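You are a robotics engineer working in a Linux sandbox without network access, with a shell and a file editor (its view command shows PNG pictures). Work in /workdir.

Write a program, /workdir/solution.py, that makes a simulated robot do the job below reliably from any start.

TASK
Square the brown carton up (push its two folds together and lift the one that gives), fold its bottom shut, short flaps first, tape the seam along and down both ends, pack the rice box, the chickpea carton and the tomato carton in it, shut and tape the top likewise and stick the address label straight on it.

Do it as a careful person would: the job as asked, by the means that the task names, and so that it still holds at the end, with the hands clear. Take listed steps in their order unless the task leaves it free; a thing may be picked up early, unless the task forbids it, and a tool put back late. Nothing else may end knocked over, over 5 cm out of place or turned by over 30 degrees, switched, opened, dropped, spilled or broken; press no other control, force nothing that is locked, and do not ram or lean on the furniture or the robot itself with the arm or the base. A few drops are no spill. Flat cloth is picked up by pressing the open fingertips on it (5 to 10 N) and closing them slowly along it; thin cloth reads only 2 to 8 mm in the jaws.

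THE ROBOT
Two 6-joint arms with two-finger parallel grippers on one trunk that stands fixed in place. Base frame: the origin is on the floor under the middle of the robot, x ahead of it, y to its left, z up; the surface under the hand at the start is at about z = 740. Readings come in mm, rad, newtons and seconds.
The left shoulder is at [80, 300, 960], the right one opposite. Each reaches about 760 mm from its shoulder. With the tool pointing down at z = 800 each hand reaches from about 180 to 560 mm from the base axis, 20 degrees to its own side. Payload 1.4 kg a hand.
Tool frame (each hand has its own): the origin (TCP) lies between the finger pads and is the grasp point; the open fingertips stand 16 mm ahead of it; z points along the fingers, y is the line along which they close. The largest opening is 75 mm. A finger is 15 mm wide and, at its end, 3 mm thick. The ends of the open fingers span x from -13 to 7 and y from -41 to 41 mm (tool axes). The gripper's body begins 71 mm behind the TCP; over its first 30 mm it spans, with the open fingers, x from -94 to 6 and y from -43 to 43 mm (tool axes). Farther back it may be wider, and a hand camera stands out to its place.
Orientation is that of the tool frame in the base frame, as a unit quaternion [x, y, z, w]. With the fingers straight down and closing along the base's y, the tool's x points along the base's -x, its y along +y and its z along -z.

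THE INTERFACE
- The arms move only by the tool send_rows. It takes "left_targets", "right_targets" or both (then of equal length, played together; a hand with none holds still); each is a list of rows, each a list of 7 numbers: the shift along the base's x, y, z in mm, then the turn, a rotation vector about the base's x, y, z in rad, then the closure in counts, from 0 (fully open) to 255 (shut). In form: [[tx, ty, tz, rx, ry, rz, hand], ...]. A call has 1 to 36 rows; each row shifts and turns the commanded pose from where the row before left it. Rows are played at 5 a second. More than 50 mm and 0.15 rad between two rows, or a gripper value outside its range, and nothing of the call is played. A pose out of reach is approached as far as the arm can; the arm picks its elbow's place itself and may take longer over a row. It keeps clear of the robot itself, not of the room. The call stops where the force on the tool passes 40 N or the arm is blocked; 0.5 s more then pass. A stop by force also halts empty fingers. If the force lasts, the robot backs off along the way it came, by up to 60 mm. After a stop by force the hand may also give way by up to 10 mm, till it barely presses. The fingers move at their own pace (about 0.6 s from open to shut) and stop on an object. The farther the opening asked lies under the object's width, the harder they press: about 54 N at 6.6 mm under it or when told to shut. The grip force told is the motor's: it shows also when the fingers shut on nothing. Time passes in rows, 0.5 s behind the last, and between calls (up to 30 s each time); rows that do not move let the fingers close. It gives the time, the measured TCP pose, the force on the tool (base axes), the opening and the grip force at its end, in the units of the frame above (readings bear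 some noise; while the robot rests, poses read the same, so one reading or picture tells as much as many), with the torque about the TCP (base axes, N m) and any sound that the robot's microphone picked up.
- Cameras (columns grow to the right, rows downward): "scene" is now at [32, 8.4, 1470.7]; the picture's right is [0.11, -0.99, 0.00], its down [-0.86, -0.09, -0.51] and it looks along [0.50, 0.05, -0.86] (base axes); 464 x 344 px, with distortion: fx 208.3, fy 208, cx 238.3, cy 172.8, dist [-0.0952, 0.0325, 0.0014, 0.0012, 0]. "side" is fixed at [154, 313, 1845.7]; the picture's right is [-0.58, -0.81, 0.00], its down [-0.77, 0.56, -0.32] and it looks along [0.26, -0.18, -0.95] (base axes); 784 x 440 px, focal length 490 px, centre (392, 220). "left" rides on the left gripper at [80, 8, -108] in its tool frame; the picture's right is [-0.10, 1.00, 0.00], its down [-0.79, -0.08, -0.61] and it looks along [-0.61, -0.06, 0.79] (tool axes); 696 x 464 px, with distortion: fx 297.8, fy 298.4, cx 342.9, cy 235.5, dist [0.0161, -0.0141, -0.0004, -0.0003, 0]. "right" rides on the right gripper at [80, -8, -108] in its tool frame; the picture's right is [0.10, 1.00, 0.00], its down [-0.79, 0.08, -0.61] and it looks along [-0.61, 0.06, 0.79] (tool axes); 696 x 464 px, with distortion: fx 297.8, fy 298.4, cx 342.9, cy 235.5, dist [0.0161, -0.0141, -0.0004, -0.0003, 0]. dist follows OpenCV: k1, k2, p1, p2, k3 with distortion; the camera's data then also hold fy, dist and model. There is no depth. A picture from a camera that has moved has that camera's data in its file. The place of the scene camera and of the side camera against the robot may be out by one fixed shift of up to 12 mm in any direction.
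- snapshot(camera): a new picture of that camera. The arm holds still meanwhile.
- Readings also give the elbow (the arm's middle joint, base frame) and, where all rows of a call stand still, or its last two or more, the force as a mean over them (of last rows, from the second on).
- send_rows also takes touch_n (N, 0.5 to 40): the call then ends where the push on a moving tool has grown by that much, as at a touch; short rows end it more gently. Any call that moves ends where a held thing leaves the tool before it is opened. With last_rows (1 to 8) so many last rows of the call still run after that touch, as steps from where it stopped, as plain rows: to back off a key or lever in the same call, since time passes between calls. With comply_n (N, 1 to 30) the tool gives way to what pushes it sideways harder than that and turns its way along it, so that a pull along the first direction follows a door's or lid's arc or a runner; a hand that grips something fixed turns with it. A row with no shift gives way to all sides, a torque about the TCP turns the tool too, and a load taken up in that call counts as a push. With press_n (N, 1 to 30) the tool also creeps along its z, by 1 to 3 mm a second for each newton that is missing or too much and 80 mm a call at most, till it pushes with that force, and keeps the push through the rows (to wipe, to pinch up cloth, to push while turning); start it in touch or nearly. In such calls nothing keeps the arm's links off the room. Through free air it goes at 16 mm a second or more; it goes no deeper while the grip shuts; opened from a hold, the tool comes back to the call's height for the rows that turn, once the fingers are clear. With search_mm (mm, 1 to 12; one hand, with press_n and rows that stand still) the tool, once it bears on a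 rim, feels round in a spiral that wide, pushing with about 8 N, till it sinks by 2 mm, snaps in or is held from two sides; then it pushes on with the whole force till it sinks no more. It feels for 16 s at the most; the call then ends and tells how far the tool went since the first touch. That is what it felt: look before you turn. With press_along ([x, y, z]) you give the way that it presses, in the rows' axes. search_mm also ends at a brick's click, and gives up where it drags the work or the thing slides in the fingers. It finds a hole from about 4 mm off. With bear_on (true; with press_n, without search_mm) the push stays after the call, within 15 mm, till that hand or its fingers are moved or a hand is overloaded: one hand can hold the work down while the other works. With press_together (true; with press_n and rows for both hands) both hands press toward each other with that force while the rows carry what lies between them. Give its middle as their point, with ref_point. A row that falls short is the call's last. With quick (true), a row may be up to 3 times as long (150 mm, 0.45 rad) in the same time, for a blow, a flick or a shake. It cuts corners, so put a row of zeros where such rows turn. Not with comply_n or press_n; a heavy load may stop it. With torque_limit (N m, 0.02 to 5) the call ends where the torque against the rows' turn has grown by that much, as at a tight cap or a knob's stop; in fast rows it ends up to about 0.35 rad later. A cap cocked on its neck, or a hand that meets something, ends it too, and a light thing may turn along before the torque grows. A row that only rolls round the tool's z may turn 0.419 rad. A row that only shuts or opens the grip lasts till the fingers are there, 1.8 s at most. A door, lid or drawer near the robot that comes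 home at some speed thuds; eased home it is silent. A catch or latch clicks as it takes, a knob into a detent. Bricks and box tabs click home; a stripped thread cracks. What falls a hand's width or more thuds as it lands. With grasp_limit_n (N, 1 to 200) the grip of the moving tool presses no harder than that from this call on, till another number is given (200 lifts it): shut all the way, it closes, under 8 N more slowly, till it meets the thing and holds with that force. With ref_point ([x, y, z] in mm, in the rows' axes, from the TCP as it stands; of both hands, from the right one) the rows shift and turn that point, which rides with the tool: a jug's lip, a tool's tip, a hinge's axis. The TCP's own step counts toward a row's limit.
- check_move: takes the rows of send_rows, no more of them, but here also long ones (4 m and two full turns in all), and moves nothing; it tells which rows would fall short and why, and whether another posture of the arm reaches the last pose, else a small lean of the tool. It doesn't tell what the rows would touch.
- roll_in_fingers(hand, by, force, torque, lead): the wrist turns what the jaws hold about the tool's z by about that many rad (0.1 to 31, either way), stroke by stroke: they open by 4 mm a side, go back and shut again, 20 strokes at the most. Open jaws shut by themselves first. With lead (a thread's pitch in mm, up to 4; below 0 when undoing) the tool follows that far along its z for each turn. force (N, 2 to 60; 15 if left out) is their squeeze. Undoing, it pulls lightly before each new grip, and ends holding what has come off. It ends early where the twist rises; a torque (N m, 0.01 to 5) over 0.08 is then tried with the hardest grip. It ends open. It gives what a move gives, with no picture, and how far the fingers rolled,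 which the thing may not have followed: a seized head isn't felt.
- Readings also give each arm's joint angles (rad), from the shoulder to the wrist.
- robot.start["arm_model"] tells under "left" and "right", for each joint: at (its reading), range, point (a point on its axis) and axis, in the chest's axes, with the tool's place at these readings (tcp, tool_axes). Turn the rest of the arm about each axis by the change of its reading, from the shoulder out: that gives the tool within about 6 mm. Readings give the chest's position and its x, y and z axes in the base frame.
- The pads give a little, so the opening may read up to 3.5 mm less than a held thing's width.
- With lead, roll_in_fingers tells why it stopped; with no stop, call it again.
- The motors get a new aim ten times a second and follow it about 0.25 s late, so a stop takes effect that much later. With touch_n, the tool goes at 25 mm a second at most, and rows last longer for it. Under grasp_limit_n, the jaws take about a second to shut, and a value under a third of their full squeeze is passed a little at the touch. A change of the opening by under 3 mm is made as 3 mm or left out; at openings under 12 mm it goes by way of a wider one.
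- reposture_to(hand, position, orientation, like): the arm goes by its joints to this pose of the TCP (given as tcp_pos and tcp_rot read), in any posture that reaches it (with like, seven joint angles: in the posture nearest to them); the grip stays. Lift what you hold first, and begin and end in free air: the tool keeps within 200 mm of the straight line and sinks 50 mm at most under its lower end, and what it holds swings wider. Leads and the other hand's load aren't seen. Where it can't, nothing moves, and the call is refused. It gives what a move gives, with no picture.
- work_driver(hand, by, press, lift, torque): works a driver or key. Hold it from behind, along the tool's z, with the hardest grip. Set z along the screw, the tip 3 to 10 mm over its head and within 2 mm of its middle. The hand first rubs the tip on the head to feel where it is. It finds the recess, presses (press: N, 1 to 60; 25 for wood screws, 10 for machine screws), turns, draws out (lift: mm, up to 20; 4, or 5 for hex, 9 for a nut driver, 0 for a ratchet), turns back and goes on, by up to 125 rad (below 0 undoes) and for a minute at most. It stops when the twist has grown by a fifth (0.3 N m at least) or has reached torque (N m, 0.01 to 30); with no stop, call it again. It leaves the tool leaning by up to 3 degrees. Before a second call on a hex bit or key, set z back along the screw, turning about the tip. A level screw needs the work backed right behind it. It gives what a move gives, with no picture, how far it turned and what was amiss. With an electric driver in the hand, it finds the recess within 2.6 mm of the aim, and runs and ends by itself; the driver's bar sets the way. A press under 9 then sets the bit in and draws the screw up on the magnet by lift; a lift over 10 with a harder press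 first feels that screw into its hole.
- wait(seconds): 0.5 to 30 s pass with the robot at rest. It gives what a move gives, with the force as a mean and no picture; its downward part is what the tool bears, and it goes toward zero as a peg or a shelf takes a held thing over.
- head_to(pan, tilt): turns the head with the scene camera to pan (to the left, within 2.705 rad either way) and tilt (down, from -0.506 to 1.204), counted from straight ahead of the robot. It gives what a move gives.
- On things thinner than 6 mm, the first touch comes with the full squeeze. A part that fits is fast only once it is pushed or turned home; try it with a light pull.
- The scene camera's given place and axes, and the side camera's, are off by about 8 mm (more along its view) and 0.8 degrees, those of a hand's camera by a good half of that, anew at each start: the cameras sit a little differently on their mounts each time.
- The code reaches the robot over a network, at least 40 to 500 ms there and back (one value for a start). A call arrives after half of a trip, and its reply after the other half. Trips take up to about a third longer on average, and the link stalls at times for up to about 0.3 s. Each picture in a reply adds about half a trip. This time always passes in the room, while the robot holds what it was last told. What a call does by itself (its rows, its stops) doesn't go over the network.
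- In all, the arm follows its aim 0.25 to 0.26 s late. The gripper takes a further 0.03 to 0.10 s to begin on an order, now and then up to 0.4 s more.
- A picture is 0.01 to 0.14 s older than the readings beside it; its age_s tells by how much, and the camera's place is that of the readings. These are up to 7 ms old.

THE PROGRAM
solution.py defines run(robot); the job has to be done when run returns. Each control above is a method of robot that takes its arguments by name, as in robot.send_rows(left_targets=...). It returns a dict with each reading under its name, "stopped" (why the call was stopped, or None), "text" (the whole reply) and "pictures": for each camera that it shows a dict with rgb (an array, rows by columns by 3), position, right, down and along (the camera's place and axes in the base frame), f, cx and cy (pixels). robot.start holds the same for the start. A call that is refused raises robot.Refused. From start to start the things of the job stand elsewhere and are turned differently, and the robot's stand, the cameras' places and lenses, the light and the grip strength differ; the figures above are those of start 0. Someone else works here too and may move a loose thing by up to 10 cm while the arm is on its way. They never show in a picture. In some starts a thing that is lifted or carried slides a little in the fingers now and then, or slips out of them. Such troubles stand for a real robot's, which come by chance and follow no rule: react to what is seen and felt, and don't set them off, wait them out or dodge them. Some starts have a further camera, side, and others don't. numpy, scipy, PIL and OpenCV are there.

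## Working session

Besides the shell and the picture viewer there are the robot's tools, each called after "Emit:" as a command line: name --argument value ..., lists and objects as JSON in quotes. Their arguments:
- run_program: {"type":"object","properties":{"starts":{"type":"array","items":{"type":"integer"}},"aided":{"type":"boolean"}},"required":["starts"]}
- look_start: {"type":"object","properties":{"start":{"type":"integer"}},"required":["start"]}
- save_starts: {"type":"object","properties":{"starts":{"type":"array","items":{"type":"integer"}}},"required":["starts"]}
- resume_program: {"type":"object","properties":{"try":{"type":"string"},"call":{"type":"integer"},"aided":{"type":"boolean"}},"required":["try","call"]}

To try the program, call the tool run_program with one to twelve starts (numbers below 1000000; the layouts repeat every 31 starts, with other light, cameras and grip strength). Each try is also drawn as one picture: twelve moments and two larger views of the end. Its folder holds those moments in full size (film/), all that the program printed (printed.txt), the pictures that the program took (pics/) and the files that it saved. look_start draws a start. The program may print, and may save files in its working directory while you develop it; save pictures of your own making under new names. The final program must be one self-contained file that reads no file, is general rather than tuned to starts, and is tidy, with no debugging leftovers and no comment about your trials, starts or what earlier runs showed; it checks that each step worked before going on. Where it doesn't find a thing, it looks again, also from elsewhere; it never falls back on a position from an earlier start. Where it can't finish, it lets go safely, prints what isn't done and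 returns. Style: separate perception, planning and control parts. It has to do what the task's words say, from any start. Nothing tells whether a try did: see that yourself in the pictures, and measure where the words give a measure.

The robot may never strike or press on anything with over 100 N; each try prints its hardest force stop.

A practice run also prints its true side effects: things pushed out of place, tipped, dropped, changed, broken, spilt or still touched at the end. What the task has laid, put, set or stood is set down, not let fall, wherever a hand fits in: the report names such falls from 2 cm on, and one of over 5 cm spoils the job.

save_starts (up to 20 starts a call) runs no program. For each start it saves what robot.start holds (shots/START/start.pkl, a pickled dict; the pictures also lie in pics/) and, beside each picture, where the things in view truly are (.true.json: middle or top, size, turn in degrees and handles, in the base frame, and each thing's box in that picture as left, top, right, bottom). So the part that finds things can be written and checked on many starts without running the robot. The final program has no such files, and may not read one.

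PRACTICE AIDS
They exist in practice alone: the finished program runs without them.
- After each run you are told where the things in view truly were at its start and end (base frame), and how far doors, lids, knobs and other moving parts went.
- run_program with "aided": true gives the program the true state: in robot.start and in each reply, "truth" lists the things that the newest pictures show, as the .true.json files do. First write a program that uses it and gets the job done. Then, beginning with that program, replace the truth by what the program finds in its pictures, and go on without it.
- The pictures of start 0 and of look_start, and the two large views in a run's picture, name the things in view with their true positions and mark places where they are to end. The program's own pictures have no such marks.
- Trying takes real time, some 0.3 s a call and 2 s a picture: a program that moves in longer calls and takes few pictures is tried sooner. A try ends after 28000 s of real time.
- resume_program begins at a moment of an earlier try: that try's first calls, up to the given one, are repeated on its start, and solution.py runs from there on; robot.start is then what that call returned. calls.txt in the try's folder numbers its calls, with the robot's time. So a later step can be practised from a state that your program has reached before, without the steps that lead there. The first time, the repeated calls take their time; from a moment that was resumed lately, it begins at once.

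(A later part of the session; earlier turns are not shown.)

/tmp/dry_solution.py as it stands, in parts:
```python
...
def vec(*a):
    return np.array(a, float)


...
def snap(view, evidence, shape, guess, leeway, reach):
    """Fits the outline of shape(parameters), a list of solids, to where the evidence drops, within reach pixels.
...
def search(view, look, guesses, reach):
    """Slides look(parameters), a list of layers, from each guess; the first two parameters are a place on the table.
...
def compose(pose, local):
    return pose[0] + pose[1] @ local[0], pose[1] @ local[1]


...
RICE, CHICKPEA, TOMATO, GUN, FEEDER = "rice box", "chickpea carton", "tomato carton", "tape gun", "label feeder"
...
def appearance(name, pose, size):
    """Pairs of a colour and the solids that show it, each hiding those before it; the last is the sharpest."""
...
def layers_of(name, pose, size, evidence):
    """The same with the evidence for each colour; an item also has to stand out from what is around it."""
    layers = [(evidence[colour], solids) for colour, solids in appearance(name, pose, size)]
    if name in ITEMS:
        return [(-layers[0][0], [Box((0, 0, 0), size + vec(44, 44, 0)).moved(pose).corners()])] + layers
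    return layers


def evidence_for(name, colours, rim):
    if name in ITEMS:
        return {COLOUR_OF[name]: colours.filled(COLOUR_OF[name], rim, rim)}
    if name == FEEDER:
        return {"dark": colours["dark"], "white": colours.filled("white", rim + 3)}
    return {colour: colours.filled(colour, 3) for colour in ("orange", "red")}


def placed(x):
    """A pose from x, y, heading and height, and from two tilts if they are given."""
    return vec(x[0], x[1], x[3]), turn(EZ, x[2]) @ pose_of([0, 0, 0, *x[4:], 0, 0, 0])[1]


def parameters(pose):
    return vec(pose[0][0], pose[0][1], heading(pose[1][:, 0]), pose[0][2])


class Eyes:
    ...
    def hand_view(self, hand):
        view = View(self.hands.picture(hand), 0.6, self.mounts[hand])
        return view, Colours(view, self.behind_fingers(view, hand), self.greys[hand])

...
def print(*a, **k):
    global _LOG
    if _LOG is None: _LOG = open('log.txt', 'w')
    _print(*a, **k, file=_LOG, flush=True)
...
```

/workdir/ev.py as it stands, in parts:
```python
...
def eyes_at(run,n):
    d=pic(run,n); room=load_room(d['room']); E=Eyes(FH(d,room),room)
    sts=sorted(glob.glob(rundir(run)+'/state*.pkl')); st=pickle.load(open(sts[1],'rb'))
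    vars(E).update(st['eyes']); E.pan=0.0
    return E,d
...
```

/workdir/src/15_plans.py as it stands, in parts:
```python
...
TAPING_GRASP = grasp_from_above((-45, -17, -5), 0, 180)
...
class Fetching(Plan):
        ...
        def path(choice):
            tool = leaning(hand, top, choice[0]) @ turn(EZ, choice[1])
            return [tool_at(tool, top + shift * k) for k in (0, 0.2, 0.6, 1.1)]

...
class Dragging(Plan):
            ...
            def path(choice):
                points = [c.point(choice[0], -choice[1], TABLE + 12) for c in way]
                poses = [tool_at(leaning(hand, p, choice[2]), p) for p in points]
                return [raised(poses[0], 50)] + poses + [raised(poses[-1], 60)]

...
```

View /workdir/v/a.png

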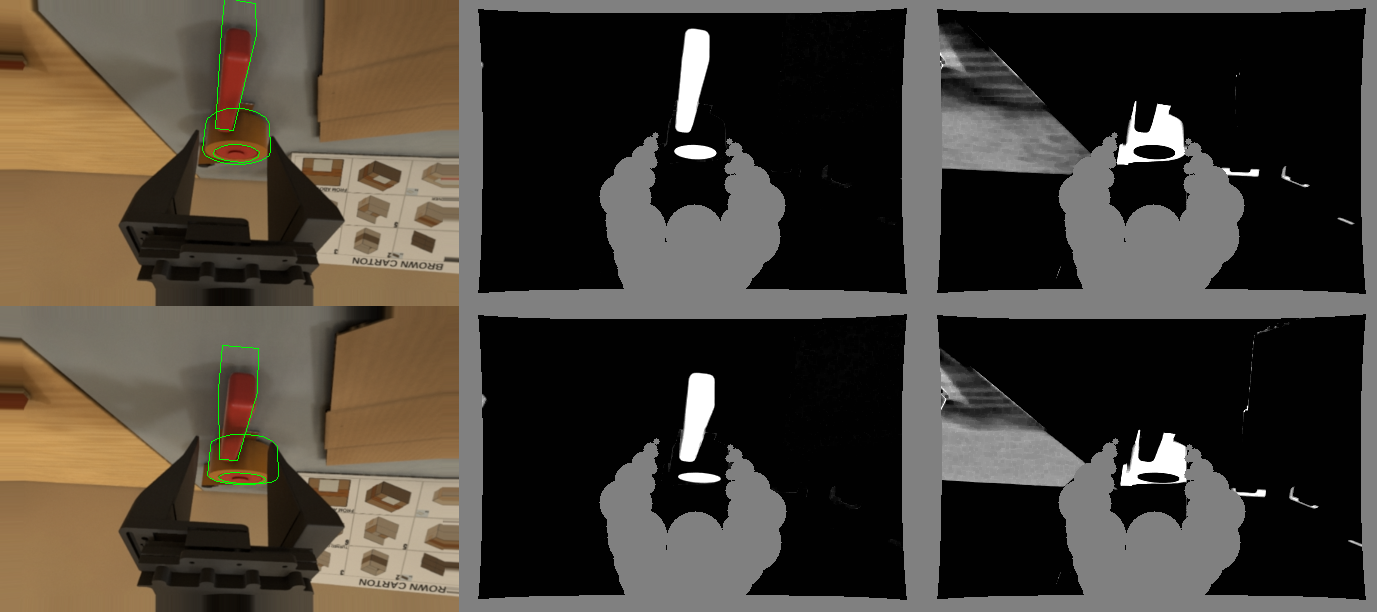

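```bash
cd /workdir; cat lib.py | head -40; grep -n "def told" -A16 dev.py | head -60; ls runs | tail -50 | tr '\n' ' '; cat src/10_shapes.py | head -60
```

```text
import glob,pickle,json,sys,os
for f in sorted(glob.glob('/workdir/src/*.py')): exec(compile(open(f).read(),f,'exec'))
from tools_mont import mont
np.set_printoptions(precision=1,suppress=True,linewidth=200)
def start(i): return pickle.load(open(f'/workdir/shots/{i}/start.pkl','rb'))
def truth(i):
    T={}
    for f in glob.glob(f'/workdir/shots/{i}/pics/*.true.json'):
        for t in json.load(open(f))['things']: T[t['name']]=t
    return T
def rundir(run): return sorted(glob.glob('/workdir/runs/*'))[-1] if run=='last' else glob.glob('/workdir/runs/%s*'%run)[0]
def pic(run,n): return pickle.load(open(glob.glob(rundir(run)+'/p%03d_*.pkl'%n)[0],'rb'))
def plots(series,cols=3,w=330,h=230,out='/workdir/v/a.png'):
    """series: list of (title, [(x,y),...])"""
    rows=(len(series)+cols-1)//cols; im=np.full((rows*h,cols*w,3),255,np.uint8)
    C=[(200,0,0),(0,0,220),(0,150,0),(0,140,220),(150,0,150),(0,0,0)]
    for k,(t,xs) in enumerate(series):
        X=np.concatenate([x for x,y in xs]);Y=np.concatenate([y for x,y in xs]); x0,x1,y0,y1=X.min(),X.max()+1e-9,Y.min(),Y.max()+1e-9
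        ox,oy=(k%cols)*w,(k//cols)*h
        P=lambda x,y:(int(ox+10+(x-x0)/(x1-x0)*(w-20)),int(oy+h-10-(y-y0)/(y1-y0)*(h-35)))
        cv2.rectangle(im,P(x0,y0),P(x1,y1),(180,180,180))
        if x0<0<x1: cv2.line(im,P(0,y0),P(0,y1),(200,200,200))
        if y0<0<y1: cv2.line(im,P(x0,0),P(x1,0),(200,200,200))
        for j,(x,y) in enumerate(xs):
            for u,v in zip(x,y): cv2.circle(im,P(u,v),2,C[j%6],-1)
        cv2.putText(im,'%s x[%.3g,%.3g] y[%.3g,%.3g]'%(t,x0,x1,y0,y1),(ox+5,oy+15),0,0.42,(0,0,0))
    cv2.imwrite(out,im)
def true_room(T):
    room=Room()
    for n in ITEMS:
        room.poses[n]=(np.array(T[n]['centre']),turn(EZ,T[n]['yaw']))
    if 'red tape gun' in T: room.poses[GUN]=(np.array(T['red tape gun']['centre']),turn(EZ,T['red tape gun']['yaw']))
    l=T['address label']; Rl=turn(EZ,l['yaw']); room.poses[FEEDER]=(np.array(l['centre']),Rl)
    room.carton=Carton(T['brown carton']['centre'],T['brown carton']['yaw']+180,flat=True)
    room.edge=min(room.parts(n)[0].moved(room.poses[n]).corners()[:,0].min() for n in ITEMS)
    return room
068_start148 069_start124 069_start126 069_start133 069_start148 070_start133 071_start148 072_start148 073_start148 074_start148 075_start157 075_start160 076_start200 076_start201 076_start202 076_start203 076_start204 076_start205 076_start206 076_start207 077_start208 077_start209 077_start210 077_start211 077_start212 077_start213 077_start214 077_start215 077_start216 077_start217 078_start13 078_start15 078_start18 078_start2 078_start209 078_start212 078_start213 078_start30 079_start218 079_start219 079_start220 079_start221 079_start222 079_start223 079_start224 079_start225 079_start226 079_start230 079_start235 079_start238 

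# ---------------------------------------------------------------- planning: shapes and clearance

class Box:
    """An oriented box; axes is a rotation matrix or a heading in degrees."""

    def __init__(self, centre, size, axes=0.0):
        self.centre, self.half = np.array(centre, float), np.array(size, float) / 2
        self.axes = turn(EZ, axes) if np.isscalar(axes) else axes

    @property
    def pose(self):
        return self.centre, self.axes

    def distance(self, points):
        d = np.abs((points - self.centre) @ self.axes) - self.half
        return np.linalg.norm(np.maximum(d, 0), axis=-1) + np.minimum(d.max(-1), 0)

    def corners(self):
        return self.centre + (np.array(list(itertools.product((-1, 1), repeat=3))) * self.half) @ self.axes.T

    def moved(self, pose):
        """This box, given in the frame of a pose, in the base frame."""
        return Box(pose[0] + pose[1] @ self.centre, 2 * self.half, pose[1] @ self.axes)

    def spheres(self):
        """Rows of centre and radius that fill the box."""
        r = np.clip(self.half.min(), 10, 22)
        spans = [np.linspace(-max(h - r, 0), max(h - r, 0), int(np.ceil(h / r))) for h in self.half]
        centres = self.centre + np.array(list(itertools.product(*spans))) @ self.axes.T
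        return np.column_stack([centres, np.full(len(centres), r * 1.1)])


def compose(pose, local):
    return pose[0] + pose[1] @ local[0], pose[1] @ local[1]


def inverse(pose):
    return -pose[1].T @ pose[0], pose[1].T


def raised(pose, height):
    return pose[0] + EZ * height, pose[1]


def drawn_back(pose, height):
    """A tool pose moved back along the fingers till it is so much higher."""
    return pose[0] + pose[1][:, 2] * height / pose[1][2, 2], pose[1]


def tool_at(R, point, local=TIP):
    """The tool pose that puts a point of the tool frame at a point of the base frame."""
    return np.asarray(point, float) - R @ np.asarray(local, float), R


def heading(direction):
    return np.degrees(np.arctan2(direction[1], direction[0]))
```

```bash
cd /workdir; cat dev.py | head -120; cat src/20_control.py
```

```text
# ---- development hooks
import pickle, os, sys
np.set_printoptions(precision=1, suppress=True, linewidth=200)
DEV = dict(n=0, truth={}, last_truth={}, log=[])
_LOG = None
_print = print
def print(*a, **k):
    global _LOG
    if _LOG is None: _LOG = open('log.txt', 'w')
    _print(*a, **k, file=_LOG, flush=True)
def _trace(s, part):
    DEV['n'] += 1
    o = s.read
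    extra = [l for l in o['text'].split('\n') if not l.startswith(('stops so far', 'clock', 'left_', 'right_', 'chest', 'head pan')) and 'joints allow' not in l]
    out = '%3d t%5.1f' % (DEV['n'], o['clock'])
    for h in part:
        p, R = s.pose(h)
        out += ' | %s %s e%s r%s F%s o%.1f' % (h[0], np.round(s.aim[h][0]).astype(int), p - s.aim[h][0], np.round(np.degrees(rotvec(R @ s.aim[h][1].T))).astype(int), np.round(s.force(h)).astype(int), s.opening(h))
    print(out.replace('  ', ' ').replace('[ ', '['), _short(' ; '.join(extra))[:300])
    DEV['log'].append((DEV['n'], {k: v for k, v in o.items() if k not in ('pictures', 'text')}, dict(s.aim), dict(s.closure)))
    if not DRY: pickle.dump(DEV['log'], open('reads.pkl', 'wb'))
def _seen(s, camera, reply):
    DEV['n'] += 1
    for t in reply.get('truth', []) or []:
        DEV['truth'][t['name']] = t
    DEV['last_truth'] = {t['name']: t for t in reply.get('truth', []) or []}
    pic = reply['pictures'][camera]
    if DRY: return
    cv2.imwrite('p%03d_%s.jpg' % (DEV['n'], camera), pic['rgb'][:, :, ::-1] if camera in ('scene', 'side') else pic['rgb'][::-1, ::-1, ::-1], [1, 92])
    pickle.dump(dict(pic=pic, truth=DEV['last_truth'], tag=DEV.pop('tag', {}), room=room_state(s.room), held=dict(s.held), read={k: v for k, v in s.read.items() if k not in ('pictures', 'text', 'arm_model')}), open('p%03d_%s.pkl' % (DEV['n'], camera), 'wb'))
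    print('%3d picture %s' % (DEV['n'], camera))
Hands.trace = _trace
Hands.seen = _seen
def _tilt(s, part):
    if DEV.get('tilts') and not DRY and abs(part[-1][1][2, 1]) > 0.02:
        s.picture('scene'); T = DEV['last_truth']; out = []
        for w in ('front', 'back'):
            a, b = (T.get('brown carton %s %s flap' % (w, e)) for e in ('top', 'bottom'))
            if a and b: d = np.array(b['pivot']) - a['pivot']; out.append(round(np.degrees(np.arctan2(d[2], -d[0]))))
        print('     tilt', out, 'h', round(part[-1][0][2] - TABLE), 'turn', round(np.degrees(np.arcsin(part[-1][1][2, 1]))), angles(T))
Hands.tilt = _tilt
def _short(t):
    import re
    t = re.sub(r'stopped in row (\d+) \((\w)\w+ hand\): the force on the tool changed by as much.*?tool got', r'TOUCH\1\2', t)
    t = t.replace(' (the readings are from after the stop); the commanded pose is now the measured one', '').replace('the force on the tool passed its limit at', 'FORCE')
    return t.replace(' hand out of reach, approached as far as the arm can', ' OUT').replace(' (1 is at the shoulder)', '')
DRY = 'dry' in os.getcwd()
if DRY: Strip.correct = lambda *a: 0; Hands.span = lambda s: 250; Job.arrived = lambda *a: None; Hands.bear = lambda s, h, p, f: s.go(h, p); Hands.heard = lambda s: 'rip'; Squaring.span = lambda *a: 0
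LOCAL = {'': ('centre', (0, 0, -86.75)), ' back wall': ('centre', (0, 0, 86.75)), ' left wall': ('centre', (121.75, 0, 0)), ' right wall': ('centre', (-121.75, 0, 0))}
for _e, _k in ((' top flap', -1), (' bottom flap', 1)):
    LOCAL.update({' front' + _e: ('pivot', (0, 50.5 * _k, -86.75)), ' back' + _e: ('pivot', (0, 50.5 * _k, 86.75)), ' left' + _e: ('pivot', (121.75, 47 * _k, 0)), ' right' + _e: ('pivot', (-121.75, 47 * _k, 0))})
def true_carton(T, c):
    """the carton c moved to where the truth has it; and the worst misfit"""
    pairs = []
    for n, (key, loc) in LOCAL.items():
        t = T.get('brown carton' + n)
        if t is None: continue
        loc = np.array(loc, float)
        if c.flat:
            k = (loc[2] + 86.75) / 173.5; loc = vec(np.clip(loc[0], -120, 120) - 170 * k, loc[1], 0)
        pairs.append((loc, np.array(t[key])))
        if 'front' in n or 'back' in n:
            if 'flap' in n: a = np.array(t['axis']); a = a * np.sign(a @ c.left); pairs += [(loc + EX * k, np.array(t[key]) + a * k) for k in (-120, 120)]
    if len(pairs) < 2: return None, 0
    A = np.array([turn(EX, c.tip) @ a for a, b in pairs]); B = np.array([b for a, b in pairs])
    a, b = A - A.mean(0), B - B.mean(0)
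    psi = np.degrees(np.arctan2(np.sum(a[:, 0] * b[:, 1] - a[:, 1] * b[:, 0]), np.sum(a[:, :2] * b[:, :2])))
    R = turn(EZ, psi); new = c.but(xy=B.mean(0) - R @ A.mean(0), psi=psi)
    return new, np.abs(new.centre + A @ R.T - B).max()
def angles(T):
    return ' '.join('%s=%d' % (''.join(w[0] for w in n.split()[2:]), t['now']) for n, t in sorted(T.items()) if 'now' in t)
EDGES = np.array([(545,368,235),(552,356,228),(528,469,284),(583,406,332),(570,358,288),(659,227,276),(680,339,320),(583,266,280),(649,341,324),(689,317,300),(538,325,228),(592,394,268),(608,245,296),(734,218,378),(542,345,276),(584,454,284),(577,229,228),(618,220,270),(504,272,288),(570,258,272),(658,221,268),(635,267,268),(674,339,336),(639,257,304),(606,314,270),(520,308,240),(564,332,232),(571,268,276),(669,275,328),(620,358,328),(629,171,284)])
TNAME = {GUN: 'red tape gun', FEEDER: 'address label'}
def _count(s): DEV['n'] += 1
def _told(s, name, x, *a):
    t = DEV['last_truth'].get(TNAME.get(name, name)); err = ''
    if t: err = 'ERR %s %d' % (vec(x[0], x[1], x[3]) - t['centre'], wrap(x[2] - t['yaw'], 180 if name in ITEMS else 360))
    print('   saw', name[:4], np.round(x[:3]).astype(int), [round(float(v), 2) for v in a if np.isscalar(v)], err)
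def _told_carton(s, c, x, score, mean, found):
    DEV['fits'] = DEV.get('fits', []) + [(c, x, score, mean, found)]
def _report(s, kind, result):
    T = DEV['last_truth']; fits = DEV.pop('fits', []); c = fits[result][0] if kind == 'C' and result is not None else max(fits, key=lambda f: f[2])[0]
    new, miss = true_carton(T, c) if T else (None, 0)
    print('   %s=%s tip %d' % (kind, result, c.tip), c.centre[:2], '%.1f' % c.psi, 'skew %d' % c.skew if c.skew else '', c.long if max(c.long) else '', ' '.join('(%d %.2f %.2f)' % f[2:] for f in fits),
          'ERR %s %.1f miss %d' % ((c.centre - new.centre)[:2], c.psi - new.psi, miss) if new else '', angles(T))
    return result
_find_carton, _carton_moved = Eyes.find_carton, Eyes.carton_moved
Eyes.find_carton = lambda s, *a: _report(s, 'C', _find_carton(s, *a))
Eyes.carton_moved = lambda s: _report(s, 'moved', _carton_moved(s))
def _told_roller(s, carton, place, contrast):
    T = DEV['last_truth']; tr = true_roller(s.hands, carton, T) if T else None; new = true_carton(T, carton)[0] if T else None
    print('     ROLLER seen', carton.offsets(place), round(float(contrast), 2), 'true', tr, 'carton off', new and carton.offsets(new.centre)[:2], new and round(new.psi - carton.psi, 1))
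def _peek(s):
    s.scene(); T = DEV['last_truth']
    if T:
        new, miss = true_carton(T, s.room.carton)
        print('   peek', new and s.room.carton.offsets(new.centre)[:2], new and round(new.psi - s.room.carton.psi, 1), 'tilt', T.get('brown carton', {}).get('tilt'), angles(T))
Eyes.count, Eyes.told, Eyes.told_carton, Eyes.told_roller, Eyes.peek = _count, _told, _told_carton, _told_roller, _peek
class DryEyes:
    def __init__(s, H, room): s.H, s.room, s.mounts, s.labelled = H, room, {}, False
    def check_hand(s, hand): pass
    def survey(s):
        T = {t['name']: t for t in s.H.robot.start['truth']}; room = s.room
        for n in list(ITEMS) + [GUN, FEEDER]: t = T[TNAME.get(n, n)]; room.poses[n] = np.array(t['centre']), turn(EZ, t['yaw'])
        room.carton = true_carton(T, Carton((0, 0), 90, flat=True))[0]
        room.edge = float(min(EDGES, key=lambda e: np.linalg.norm(room.poses[FEEDER][0][:2] - e[:2]))[2])
        print('   edge', room.edge)
    def find(s, n): pass
    def on_table(s, n): return True
    def label_close_up(s, g): s.H.robot.width = 0; return g
    def close_up(s, hand, n):
        s.H.robot.width = 2 * s.room.parts(n)[0].half[1] - 1
        return s.room.poses[n]
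    def share(s, hand, colour, solid): return 0.2
    def find_carton(s, *states):
        if states: s.room.carton = states[0]
        return 0
    def carton_moved(s): return False


# ---------------------------------------------------------------- control

class Hands:
    """Plays paths on both arms. A waypoint is a pose, with a list of (force, tool point) if the tool is to push."""

    def __init__(self, robot, room):
        self.robot, self.room = robot, room
        self.read = robot.start
        self.aim = {h: self.pose(h) for h in HANDS}
        self.goal = dict(self.aim)
        self.closure = {h: 0 for h in HANDS}
        self.weight = {h: [] for h in HANDS}
        self.held = {h: NOTHING for h in HANDS}

    def load(self, hand, spheres=NOTHING, weight=()):
        """Tells what a hand holds: its spheres and its (force, point) in the tool frame."""
        self.held[hand], self.weight[hand] = spheres, list(weight)

    def pose(self, hand):
        return (np.array(self.read[hand + "_tcp_pos"], float),
                Rot.from_quat(self.read[hand + "_tcp_rot"]).as_matrix())

    def tip(self, hand):
        return compose(self.pose(hand), (TIP, np.eye(3)))[0]

    def span(self):
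        return np.linalg.norm(self.tip("left") - self.tip("right"))

    def force(self, hand):  # DEV
        return np.array(self.read[hand + "_ft_force"], float)  # DEV

    def opening(self, hand):
        return float(self.read[hand + "_opening"])

    def heard(self):
        """The sounds of the last call."""
        return " ".join(line[6:] for line in self.read["text"].splitlines() if line.startswith("heard"))

    def set_opening(self, hand, mm):
        """The opening that the next rows of this hand ask for."""
        self.closure[hand] = int(np.clip(round(255 * (1 - mm / 75.0)), 0, 255))

    def command(self, hand, waypoint):
        return ARM[hand].pushing(*waypoint[:2], self.weight[hand] + (waypoint[2] if len(waypoint) > 2 else []))

    def rows(self, paths, speed, spin):
        """Rows for each hand; the hands pass their waypoints together."""
        rows = {h: [] for h in paths}
        at = {h: self.aim[h] for h in paths}
        for k in range(max(len(p) for p in paths.values())):
            steps = {}
            for h, path in paths.items():
                p, R = self.command(h, path[min(k, len(path) - 1)])
                steps[h] = np.concatenate([p - at[h][0], rotvec(R @ at[h][1].T)])
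                at[h] = p, R
            n = max(max(np.linalg.norm(s[:3]) / min(speed / 5, 48), np.linalg.norm(s[3:]) / min(spin / 5, 0.145))
                    for s in steps.values())
            n = max(1, int(np.ceil(n - 1e-6)))
            for h, s in steps.items():
                rows[h] += [s / n] * n
        return rows

    def send(self, rows, **options):
        """One call of the robot. True if all rows were played."""
        self.read = self.robot.send_rows(**options, **{
            h + "_targets": [[float(x) for x in row] + [self.closure[h]] for row in r] for h, r in rows.items()})
        ended = bool(self.read["stopped"]) or "out of reach" in self.read["text"]
        for h, r in rows.items():
            if ended or "press_n" in options:
                self.aim[h] = self.goal[h] = self.pose(h)
            else:
                for row in r:
                    self.aim[h] = self.aim[h][0] + row[:3], Rot.from_rotvec(row[3:]).as_matrix() @ self.aim[h][1]
        self.trace(rows)  # DEV
        for h in HANDS:
            if len(self.held[h]) and (self.opening(h) < 12 or "left the tool" in self.read["text"]):
                self.load(h)
                raise Dropped("the %s hand lost what it held" % h)
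        return not ended

    def play(self, paths, speed=200.0, spin=0.7, rest=0, **options):
        """Moves the hands through their waypoints. True if they went all the way."""
        rows = {h: r + [np.zeros(6)] * rest for h, r in self.rows(paths, speed, spin).items()}
        self.goal.update({h: path[-1][:2] for h, path in paths.items()})
        return all(self.send({h: r[first:first + 36] for h, r in rows.items()}, **options)
                   for first in range(0, len(next(iter(rows.values()))), 36))

    def carry(self, poses, force, slack):
        """Both hands press on what is between them and take it through these poses, one to a row.
        False if they come closer by the slack: then it has left them."""
        spans = []
        for part in [poses[:1] * 8] + [poses[k:k + 5] for k in range(0, len(poses) - 1, 4)]:
            rows = [np.concatenate([b[0] - a[0], rotvec(b[1] @ a[1].T)]) for a, b in zip(part, part[1:])]
            middle = part[0][0] - self.pose("right")[0]
            through = self.send({h: rows for h in HANDS}, press_n=force, press_together=True, ref_point=middle.tolist())
            spans.append(self.span())
            self.tilt(part)  # DEV
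            if not through or spans[-1] < max(spans[-3:]) - slack:
                print('   SLIP', np.array(spans))  # DEV
                return False
        print('   spans', np.array(spans).round().astype(int))  # DEV
        return True

    def go(self, hand, *waypoints, **options):
        return self.play({hand: list(waypoints)}, **options)

    def shift(self, hand, d, **options):
        return self.go(hand, (self.goal[hand][0] + d, self.goal[hand][1]), **options)

    def bear(self, hand, pose, force):
        """Presses the fingertips down on what lies at about that pose, whatever its height."""
        for _ in range(2):
            self.go(hand, pressed(pose, force), speed=60, rest=1)
            pose = raised(pose, self.tip(hand)[2] - (pose[0] + pose[1] @ TIP)[2])

    def grip(self, hand, mm, rest=3, **options):
        """Opens or shuts the fingers where they are; gives the opening."""
        self.set_opening(hand, mm)
        self.send({hand: [np.zeros(6)] * (rest + 1)}, **options)
        return self.opening(hand)

    def settle(self, *hands):
        """In free air: lets the next rows make up what the tool lies off its goal."""
        for h in hands:
            self.aim[h] = self.command(h, self.pose(h))

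    def trim(self, hand, normal):
        """In touch: lets the next rows make up what the tool lies off its goal, but for the way along the normal."""
        (p, R), (aim_p, aim_R), (goal_p, goal_R) = self.pose(hand), self.aim[hand], self.goal[hand]
        off = p - goal_p
        self.aim[hand] = aim_p + off - normal * (off @ normal), R @ goal_R.T @ aim_R

    def spheres(self, hand):
        return spheres_at(hand, [self.pose(hand)], self.opening(hand), self.held[hand])[0]

    def move(self, hand, pose, *without):
        """Takes a hand to a pose on a path that is clear of the room, but for the named things."""
        other = HANDS[hand == "left"]
        opening = max(self.opening(hand), 75 * (1 - self.closure[hand] / 255))
        for _ in range(2):
            q = route(hand, ARM[hand].joints(self.pose(hand)), ARM[hand].joints(pose), opening, self.held[hand],
                      self.room.boxes(*without), self.spheres(other))
            if q is None:
                raise Failure("no free way for the %s hand" % hand)
            through = self.play({hand: thinned(list(zip(*ARM[hand].place(q[:-1]))) + [pose])}, speed=240.0)
            self.settle(hand)
            if through or np.linalg.norm(self.pose(hand)[0] - pose[0]) < 12:
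                self.goal[hand] = pose
                return
        raise Failure("the %s hand was held up on its way" % hand)

    def picture(self, camera):
        reply = self.robot.snapshot(camera=camera)
        self.seen(camera, reply)  # DEV
        return reply["pictures"][camera]


def thinned(poses):
    """Leaves out poses that are less than a row apart."""
    kept = [poses[0]]
    for pose, after in zip(poses[1:], poses[2:]):
        if np.linalg.norm(after[0] - kept[-1][0]) > 46 or np.linalg.norm(rotvec(after[1] @ kept[-1][1].T)) > 0.135:
            kept.append(pose)
    return kept + poses[1:][-1:]
```

```bash
cd /workdir; cat > t81.py <<'E'
exec(open('/workdir/ev.py').read())
import re
def cases(name,runs):
    for r in runs:
        L=open(r+'/log.txt').read().split('\n')
        for a,b in zip(L,L[1:]):
            m=re.match(r'\s*(\d+) picture (left|right)',a)
            if m and b.startswith('   saw '+name[:4]) and len(glob.glob(r+'/state*.pkl'))>1: yield os.path.basename(r),int(m[1]),m[2]
def fit(E,hand,name,heights,leeway):
    view, colours = E.hand_view(hand)
    size, evidence, guess = E.room.sizes.get(name), evidence_for(name, colours, 10), parameters(E.room.poses[name])
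    _, mean, x = search(view, lambda x: layers_of(name, placed(x), size, evidence),
                            [guess + vec(0, 0, yaw, h) for yaw in (-12, -6, 0, 6, 12) for h in heights], 40)
    ev = layers_of(name, placed(x), size, evidence)[-1][0]
    x0=x
    x, found = snap(view, ev, lambda x: appearance(name, placed(x), size)[-1][1], np.append(x, (0, 0)), leeway, 15)
    return x,mean,found,guess,x0
if __name__=='__main__':
  runs=sorted(glob.glob('/workdir/runs/07[79]*'))
  for run,n,hand in cases(GUN,runs):
    if run[-3:] in ('218','230') and n>55: continue
    if n>150: continue
    E,d=eyes_at(run,n); out='%s %3d'%(run[-3:],n)
    t=d['truth'].get('red tape gun')
    for heights,lee in (((0,),(12,12,6,2,1.5,1.5)),((-21,-14,-7,0,7,14,21),(12,12,6,8,2.5,2.5))):
        x,mean,found,guess,x0=fit(E,hand,GUN,heights,lee)
        p,R=placed(x); g=p+R@TAPING_GRASP[0]; gg=compose(placed(guess),TAPING_GRASP)[0]
        out+=' | %5.2f %.2f g%s h%3d t%s'%(mean,found,np.round(g-gg).astype(int),x0[3]-guess[3],x[4:])
    print(out)
E
grep -n "TAPING_GRASP =" -B3 -A3 src/15_plans.py; time python3 t81.py
```

```text
65-    return np.array(point, float), turn(EZ, yaw) @ turn(EY, -lean) @ frame(-EZ, EY)
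66-
67-
68:TAPING_GRASP = grasp_from_above((-45, -17, -5), 0, 180)
69-
70-
71-def grasps_of(room, name):
208  56 |  0.64 0.90 g[-2 -9 -7] h  0 t[-0.3 -1.2] |  0.79 0.91 g[-1 -9 -9] h -7 t[-0.6 -2. ]
208  58 |  0.59 0.87 g[  0 -10  -8] h  0 t[-1.1 -3.6] |  0.79 0.89 g[  0 -10  -7] h -7 t[ 1.  -1.7]
209  36 |  0.59 0.85 g[ -5  -6 -10] h  0 t[-1.5  0. ] |  0.89 0.93 g[ -3  -5 -12] h-21 t[-1.   0.6]
209  38 |  0.50 0.85 g[ -2  -5 -10] h  0 t[ 1.8 -0.7] |  0.83 0.90 g[ -1  -5 -12] h-14 t[1.4 0.7]
210  36 |  0.60 0.88 g[ 6 -7 -7] h  0 t[-1.1 -1. ] |  0.77 0.91 g[ 8 -7 -9] h -7 t[-2.2 -2.2]
210  38 |  0.49 0.91 g[ 7 -6 -8] h  0 t[-1.5 -2. ] |  0.77 0.91 g[  9  -6 -10] h -7 t[-1.8 -2.7]
211  36 |  0.77 0.90 g[-3 -7 -2] h  0 t[-0.9 -1.9] |  0.77 0.93 g[-3 -7 -3] h  0 t[-1.5 -2.3]
211  38 |  0.75 0.84 g[-4 -7 -3] h  0 t[ 1.6 -2. ] |  0.75 0.85 g[-3 -7 -3] h  0 t[ 1.1 -3.7]
212  36 |  0.76 0.92 g[ 1 -6 -3] h  0 t[-0.1 -3.5] |  0.76 0.92 g[ 1 -7 -4] h  0 t[-1.  -5.3]
212  38 |  0.71 0.92 g[ 1 -8 -4] h  0 t[-0.4 -4.9] |  0.71 0.93 g[ 1 -8 -5] h  0 t[-0.9 -6.6]
213  36 |  0.76 0.92 g[ 5 -1 -2] h  0 t[ 0.3 -3.2] |  0.76 0.92 g[ 5 -1 -3] h  0 t[ 0.1 -4. ]
213  38 |  0.74 0.92 g[ 8 -2 -5] h  0 t[ 0.5 -3.9] |  0.74 0.92 g[ 8 -2 -5] h  0 t[ 0.1 -4.7]
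214  36 |  0.54 0.87 g[ 14 -10  -8] h  0 t[-0.6 -0. ] |  0.83 0.88 g[ 18 -11 -12] h-14 t[-1.2 -1.6]
214  38 |  0.41 0.84 g[ 17 -10 -10] h  0 t[-1.8 -1.9] |  0.83 0.93 g[ 19 -10 -12] h-14 t[-1.4 -2.3]
215  36 |  0.71 0.91 g[ 0  1 -7] h  0 t[-0.2 -1.9] |  0.77 0.86 g[  4   2 -10] h -7 t[ 1.2 -1.8]
215  38 |  0.62 0.86 g[-1  1 -7] h  0 t[-0.8 -2.7] |  0.79 0.85 g[ 0  1 -9] h -7 t[-0.3 -2.8]
216  36 |  0.62 0.90 g[ 0 -3 -6] h  0 t[-0.1 -0.8] |  0.79 0.91 g[ 1 -3 -7] h -7 t[-0.2 -1.3]
216  38 |  0.58 0.87 g[ 2 -4 -7] h  0 t[-0.4 -1.9] |  0.77 0.88 g[ 2 -4 -8] h -7 t[-0.4 -2.1]
217  36 |  0.73 0.92 g[ 5 -8 -3] h  0 t[-0.1 -2.8] |  0.73 0.89 g[ 5 -8 -4] h  0 t[-0.5 -3.5]
217  38 |  0.72 0.91 g[ 4 -9 -3] h  0 t[-0.8 -4.5] |  0.72 0.92 g[ 4 -9 -3] h  0 t[-2.  -5.5]
218  22 |  0.32 0.65 g[-22  -2  -6] h  0 t[-0.2  0.1] |  0.78 0.95 g[  5  -5 -20] h-21 t[0.3 1.1]
218  24 | -0.04 0.47 g[-26  -4  -5] h  0 t[-0.   3.5] |  0.77 0.93 g[ 13  -6 -21] h-21 t[1.6 0.9]
218  28 |  0.31 0.71 g[-27  -1  -5] h  0 t[4.2 1.1] |  0.77 0.92 g[  7  -5 -21] h-21 t[1.2 0.8]
218  30 | -0.03 0.40 g[-35  -1  -2] h  0 t[0.2 4.2] |  0.77 0.93 g[ 14  -4 -22] h-21 t[1.5 0.7]
218  34 |  0.31 0.68 g[-21  -4  -7] h  0 t[-0.5 -0.7] |  0.80 0.95 g[  7  -6 -21] h-21 t[0.8 0.9]
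218  36 | -0.03 0.36 g[-33  -2  -2] h  0 t[0.3 4. ] |  0.76 0.95 g[ 12  -6 -21] h-21 t[1.3 1.1]
218  41 |  0.33 0.72 g[-21  -3  -7] h  0 t[-0.8 -1.2] |  0.77 0.91 g[  7  -5 -21] h-21 t[1.1 0.8]
218  43 | -0.06 0.34 g[-37   0  -2] h  0 t[0.4 3.9] |  0.77 0.96 g[ 12  -5 -20] h-21 t[1.  1.2]
218  47 |  0.31 0.67 g[-21  -3  -7] h  0 t[-0.3 -1.3] |  0.80 0.95 g[  7  -6 -20] h-21 t[0.7 0.9]
218  49 | -0.04 0.39 g[-33  -1  -2] h  0 t[0.2 4.2] |  0.78 0.95 g[ 13  -5 -21] h-21 t[1.3 1. ]
218  53 |  0.33 0.68 g[-20  -4  -7] h  0 t[-0.6 -1. ] |  0.80 0.93 g[  7  -6 -20] h-21 t[0.7 0.8]
218  55 | -0.01 0.41 g[-31  -2  -2] h  0 t[-0.   4.3] |  0.77 0.95 g[ 11  -6 -20] h-21 t[1.2 1.1]
219  22 |  0.75 0.93 g[10  4 -3] h  0 t[ 0.4 -3.3] |  0.75 0.94 g[10  4 -4] h  0 t[ 0.3 -4. ]
219  24 |  0.72 0.89 g[ 9  3 -4] h  0 t[ 0.7 -4. ] |  0.72 0.90 g[ 9  3 -4] h  0 t[ 0.5 -4.6]
220  36 |  0.37 0.77 g[  6  -6 -11] h  0 t[-0.7  1.6] |  0.82 0.92 g[ 12  -6 -18] h-21 t[-1.  -0.6]
220  38 |  0.25 0.83 g[ 11  -5 -13] h  0 t[-0.7  0.1] |  0.75 0.88 g[ 13  -5 -16] h-14 t[-0.8 -0.5]
221  36 |  0.66 0.93 g[13 -6 -3] h  0 t[ 2.2 -2.4] |  0.66 0.94 g[14 -5 -3] h  0 t[ 2.4 -2.7]
221  38 |  0.75 0.91 g[14 -6 -4] h  0 t[ 1.1 -4. ] |  0.75 0.92 g[15 -6 -5] h  0 t[ 1.4 -4.4]
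222  36 |  0.58 0.93 g[  5  -8 -10] h  0 t[-0.3 -1.2] |  0.67 0.89 g[  8  -7 -14] h -7 t[ 1.3 -1.2]
222  38 |  0.52 0.78 g[  8  -7 -11] h  0 t[ 0.8 -1.5] |  0.66 0.82 g[ 11  -6 -12] h -7 t[ 2.4 -0.8]
223  36 |  0.77 0.90 g[ 9 -7 -4] h  0 t[-0.2 -3.3] |  0.77 0.91 g[10 -7 -4] h  0 t[-0.6 -3.9]
223  38 |  0.76 0.91 g[ 8 -8 -4] h  0 t[-0.2 -3.7] |  0.76 0.90 g[ 8 -8 -4] h  0 t[-0.7 -4.1]
224  36 |  0.71 0.92 g[17 -9 -2] h  0 t[-0.3 -3.7] |  0.71 0.92 g[ 18 -10  -2] h  0 t[-0.9 -4.2]
224  38 |  0.72 0.90 g[15 -8 -3] h  0 t[-0.2 -4.3] |  0.72 0.94 g[15 -8 -3] h  0 t[-1.  -4.8]
225  47 |  0.75 0.91 g[13 -5 -2] h  0 t[ 0.2 -3.8] |  0.75 0.91 g[13 -5 -2] h  0 t[-0.1 -4.5]
225  49 |  0.73 0.91 g[17 -7 -4] h  0 t[ 1.4 -3.5] |  0.65 0.91 g[17 -7 -4] h  7 t[ 1.6 -4. ]
226  26 |  0.71 0.90 g[  8 -11  -3] h  0 t[ 0.3 -3.7] |  0.71 0.90 g[  8 -11  -4] h  0 t[ 0.2 -4.5]
226  28 |  0.69 0.89 g[  8 -12  -4] h  0 t[-0.1 -4.6] |  0.69 0.91 g[  6 -12  -2] h  0 t[ 2.1 -2.9]
230  50 |  0.71 0.73 g[ 39 -24  -1] h  0 t[ 0.5 -4. ] |  0.66 0.93 g[ 18 -19   9] h 14 t[ 2.1 -5.7]
230  54 |  0.70 0.70 g[ 40 -25   0] h  0 t[ 0.3 -3.6] |  0.68 0.92 g[ 21 -21   7] h 14 t[-0.5 -7.3]
235  52 |  0.68 0.91 g[  0   3 -10] h  0 t[-0.3 -0.9] |  0.75 0.96 g[  0   3 -11] h -7 t[ 0.3 -0.8]
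235  54 |  0.63 0.93 g[-4  2 -6] h  0 t[1.2 0.3] |  0.76 0.93 g[-4  2 -7] h -7 t[1.2 0.5]
238  36 |  0.32 0.79 g[ -5  -1 -12] h  0 t[4.1 4.3] |  0.71 0.94 g[  2  -2 -21] h-21 t[2.6 1.7]
238  38 |  0.15 0.80 g[  4  -5 -17] h  0 t[-0.7  0.7] |  0.77 0.94 g[  6  -5 -21] h-21 t[0.6 0.8]
real	0m22.854s
user	0m22.661s
sys	0m0.431s
```

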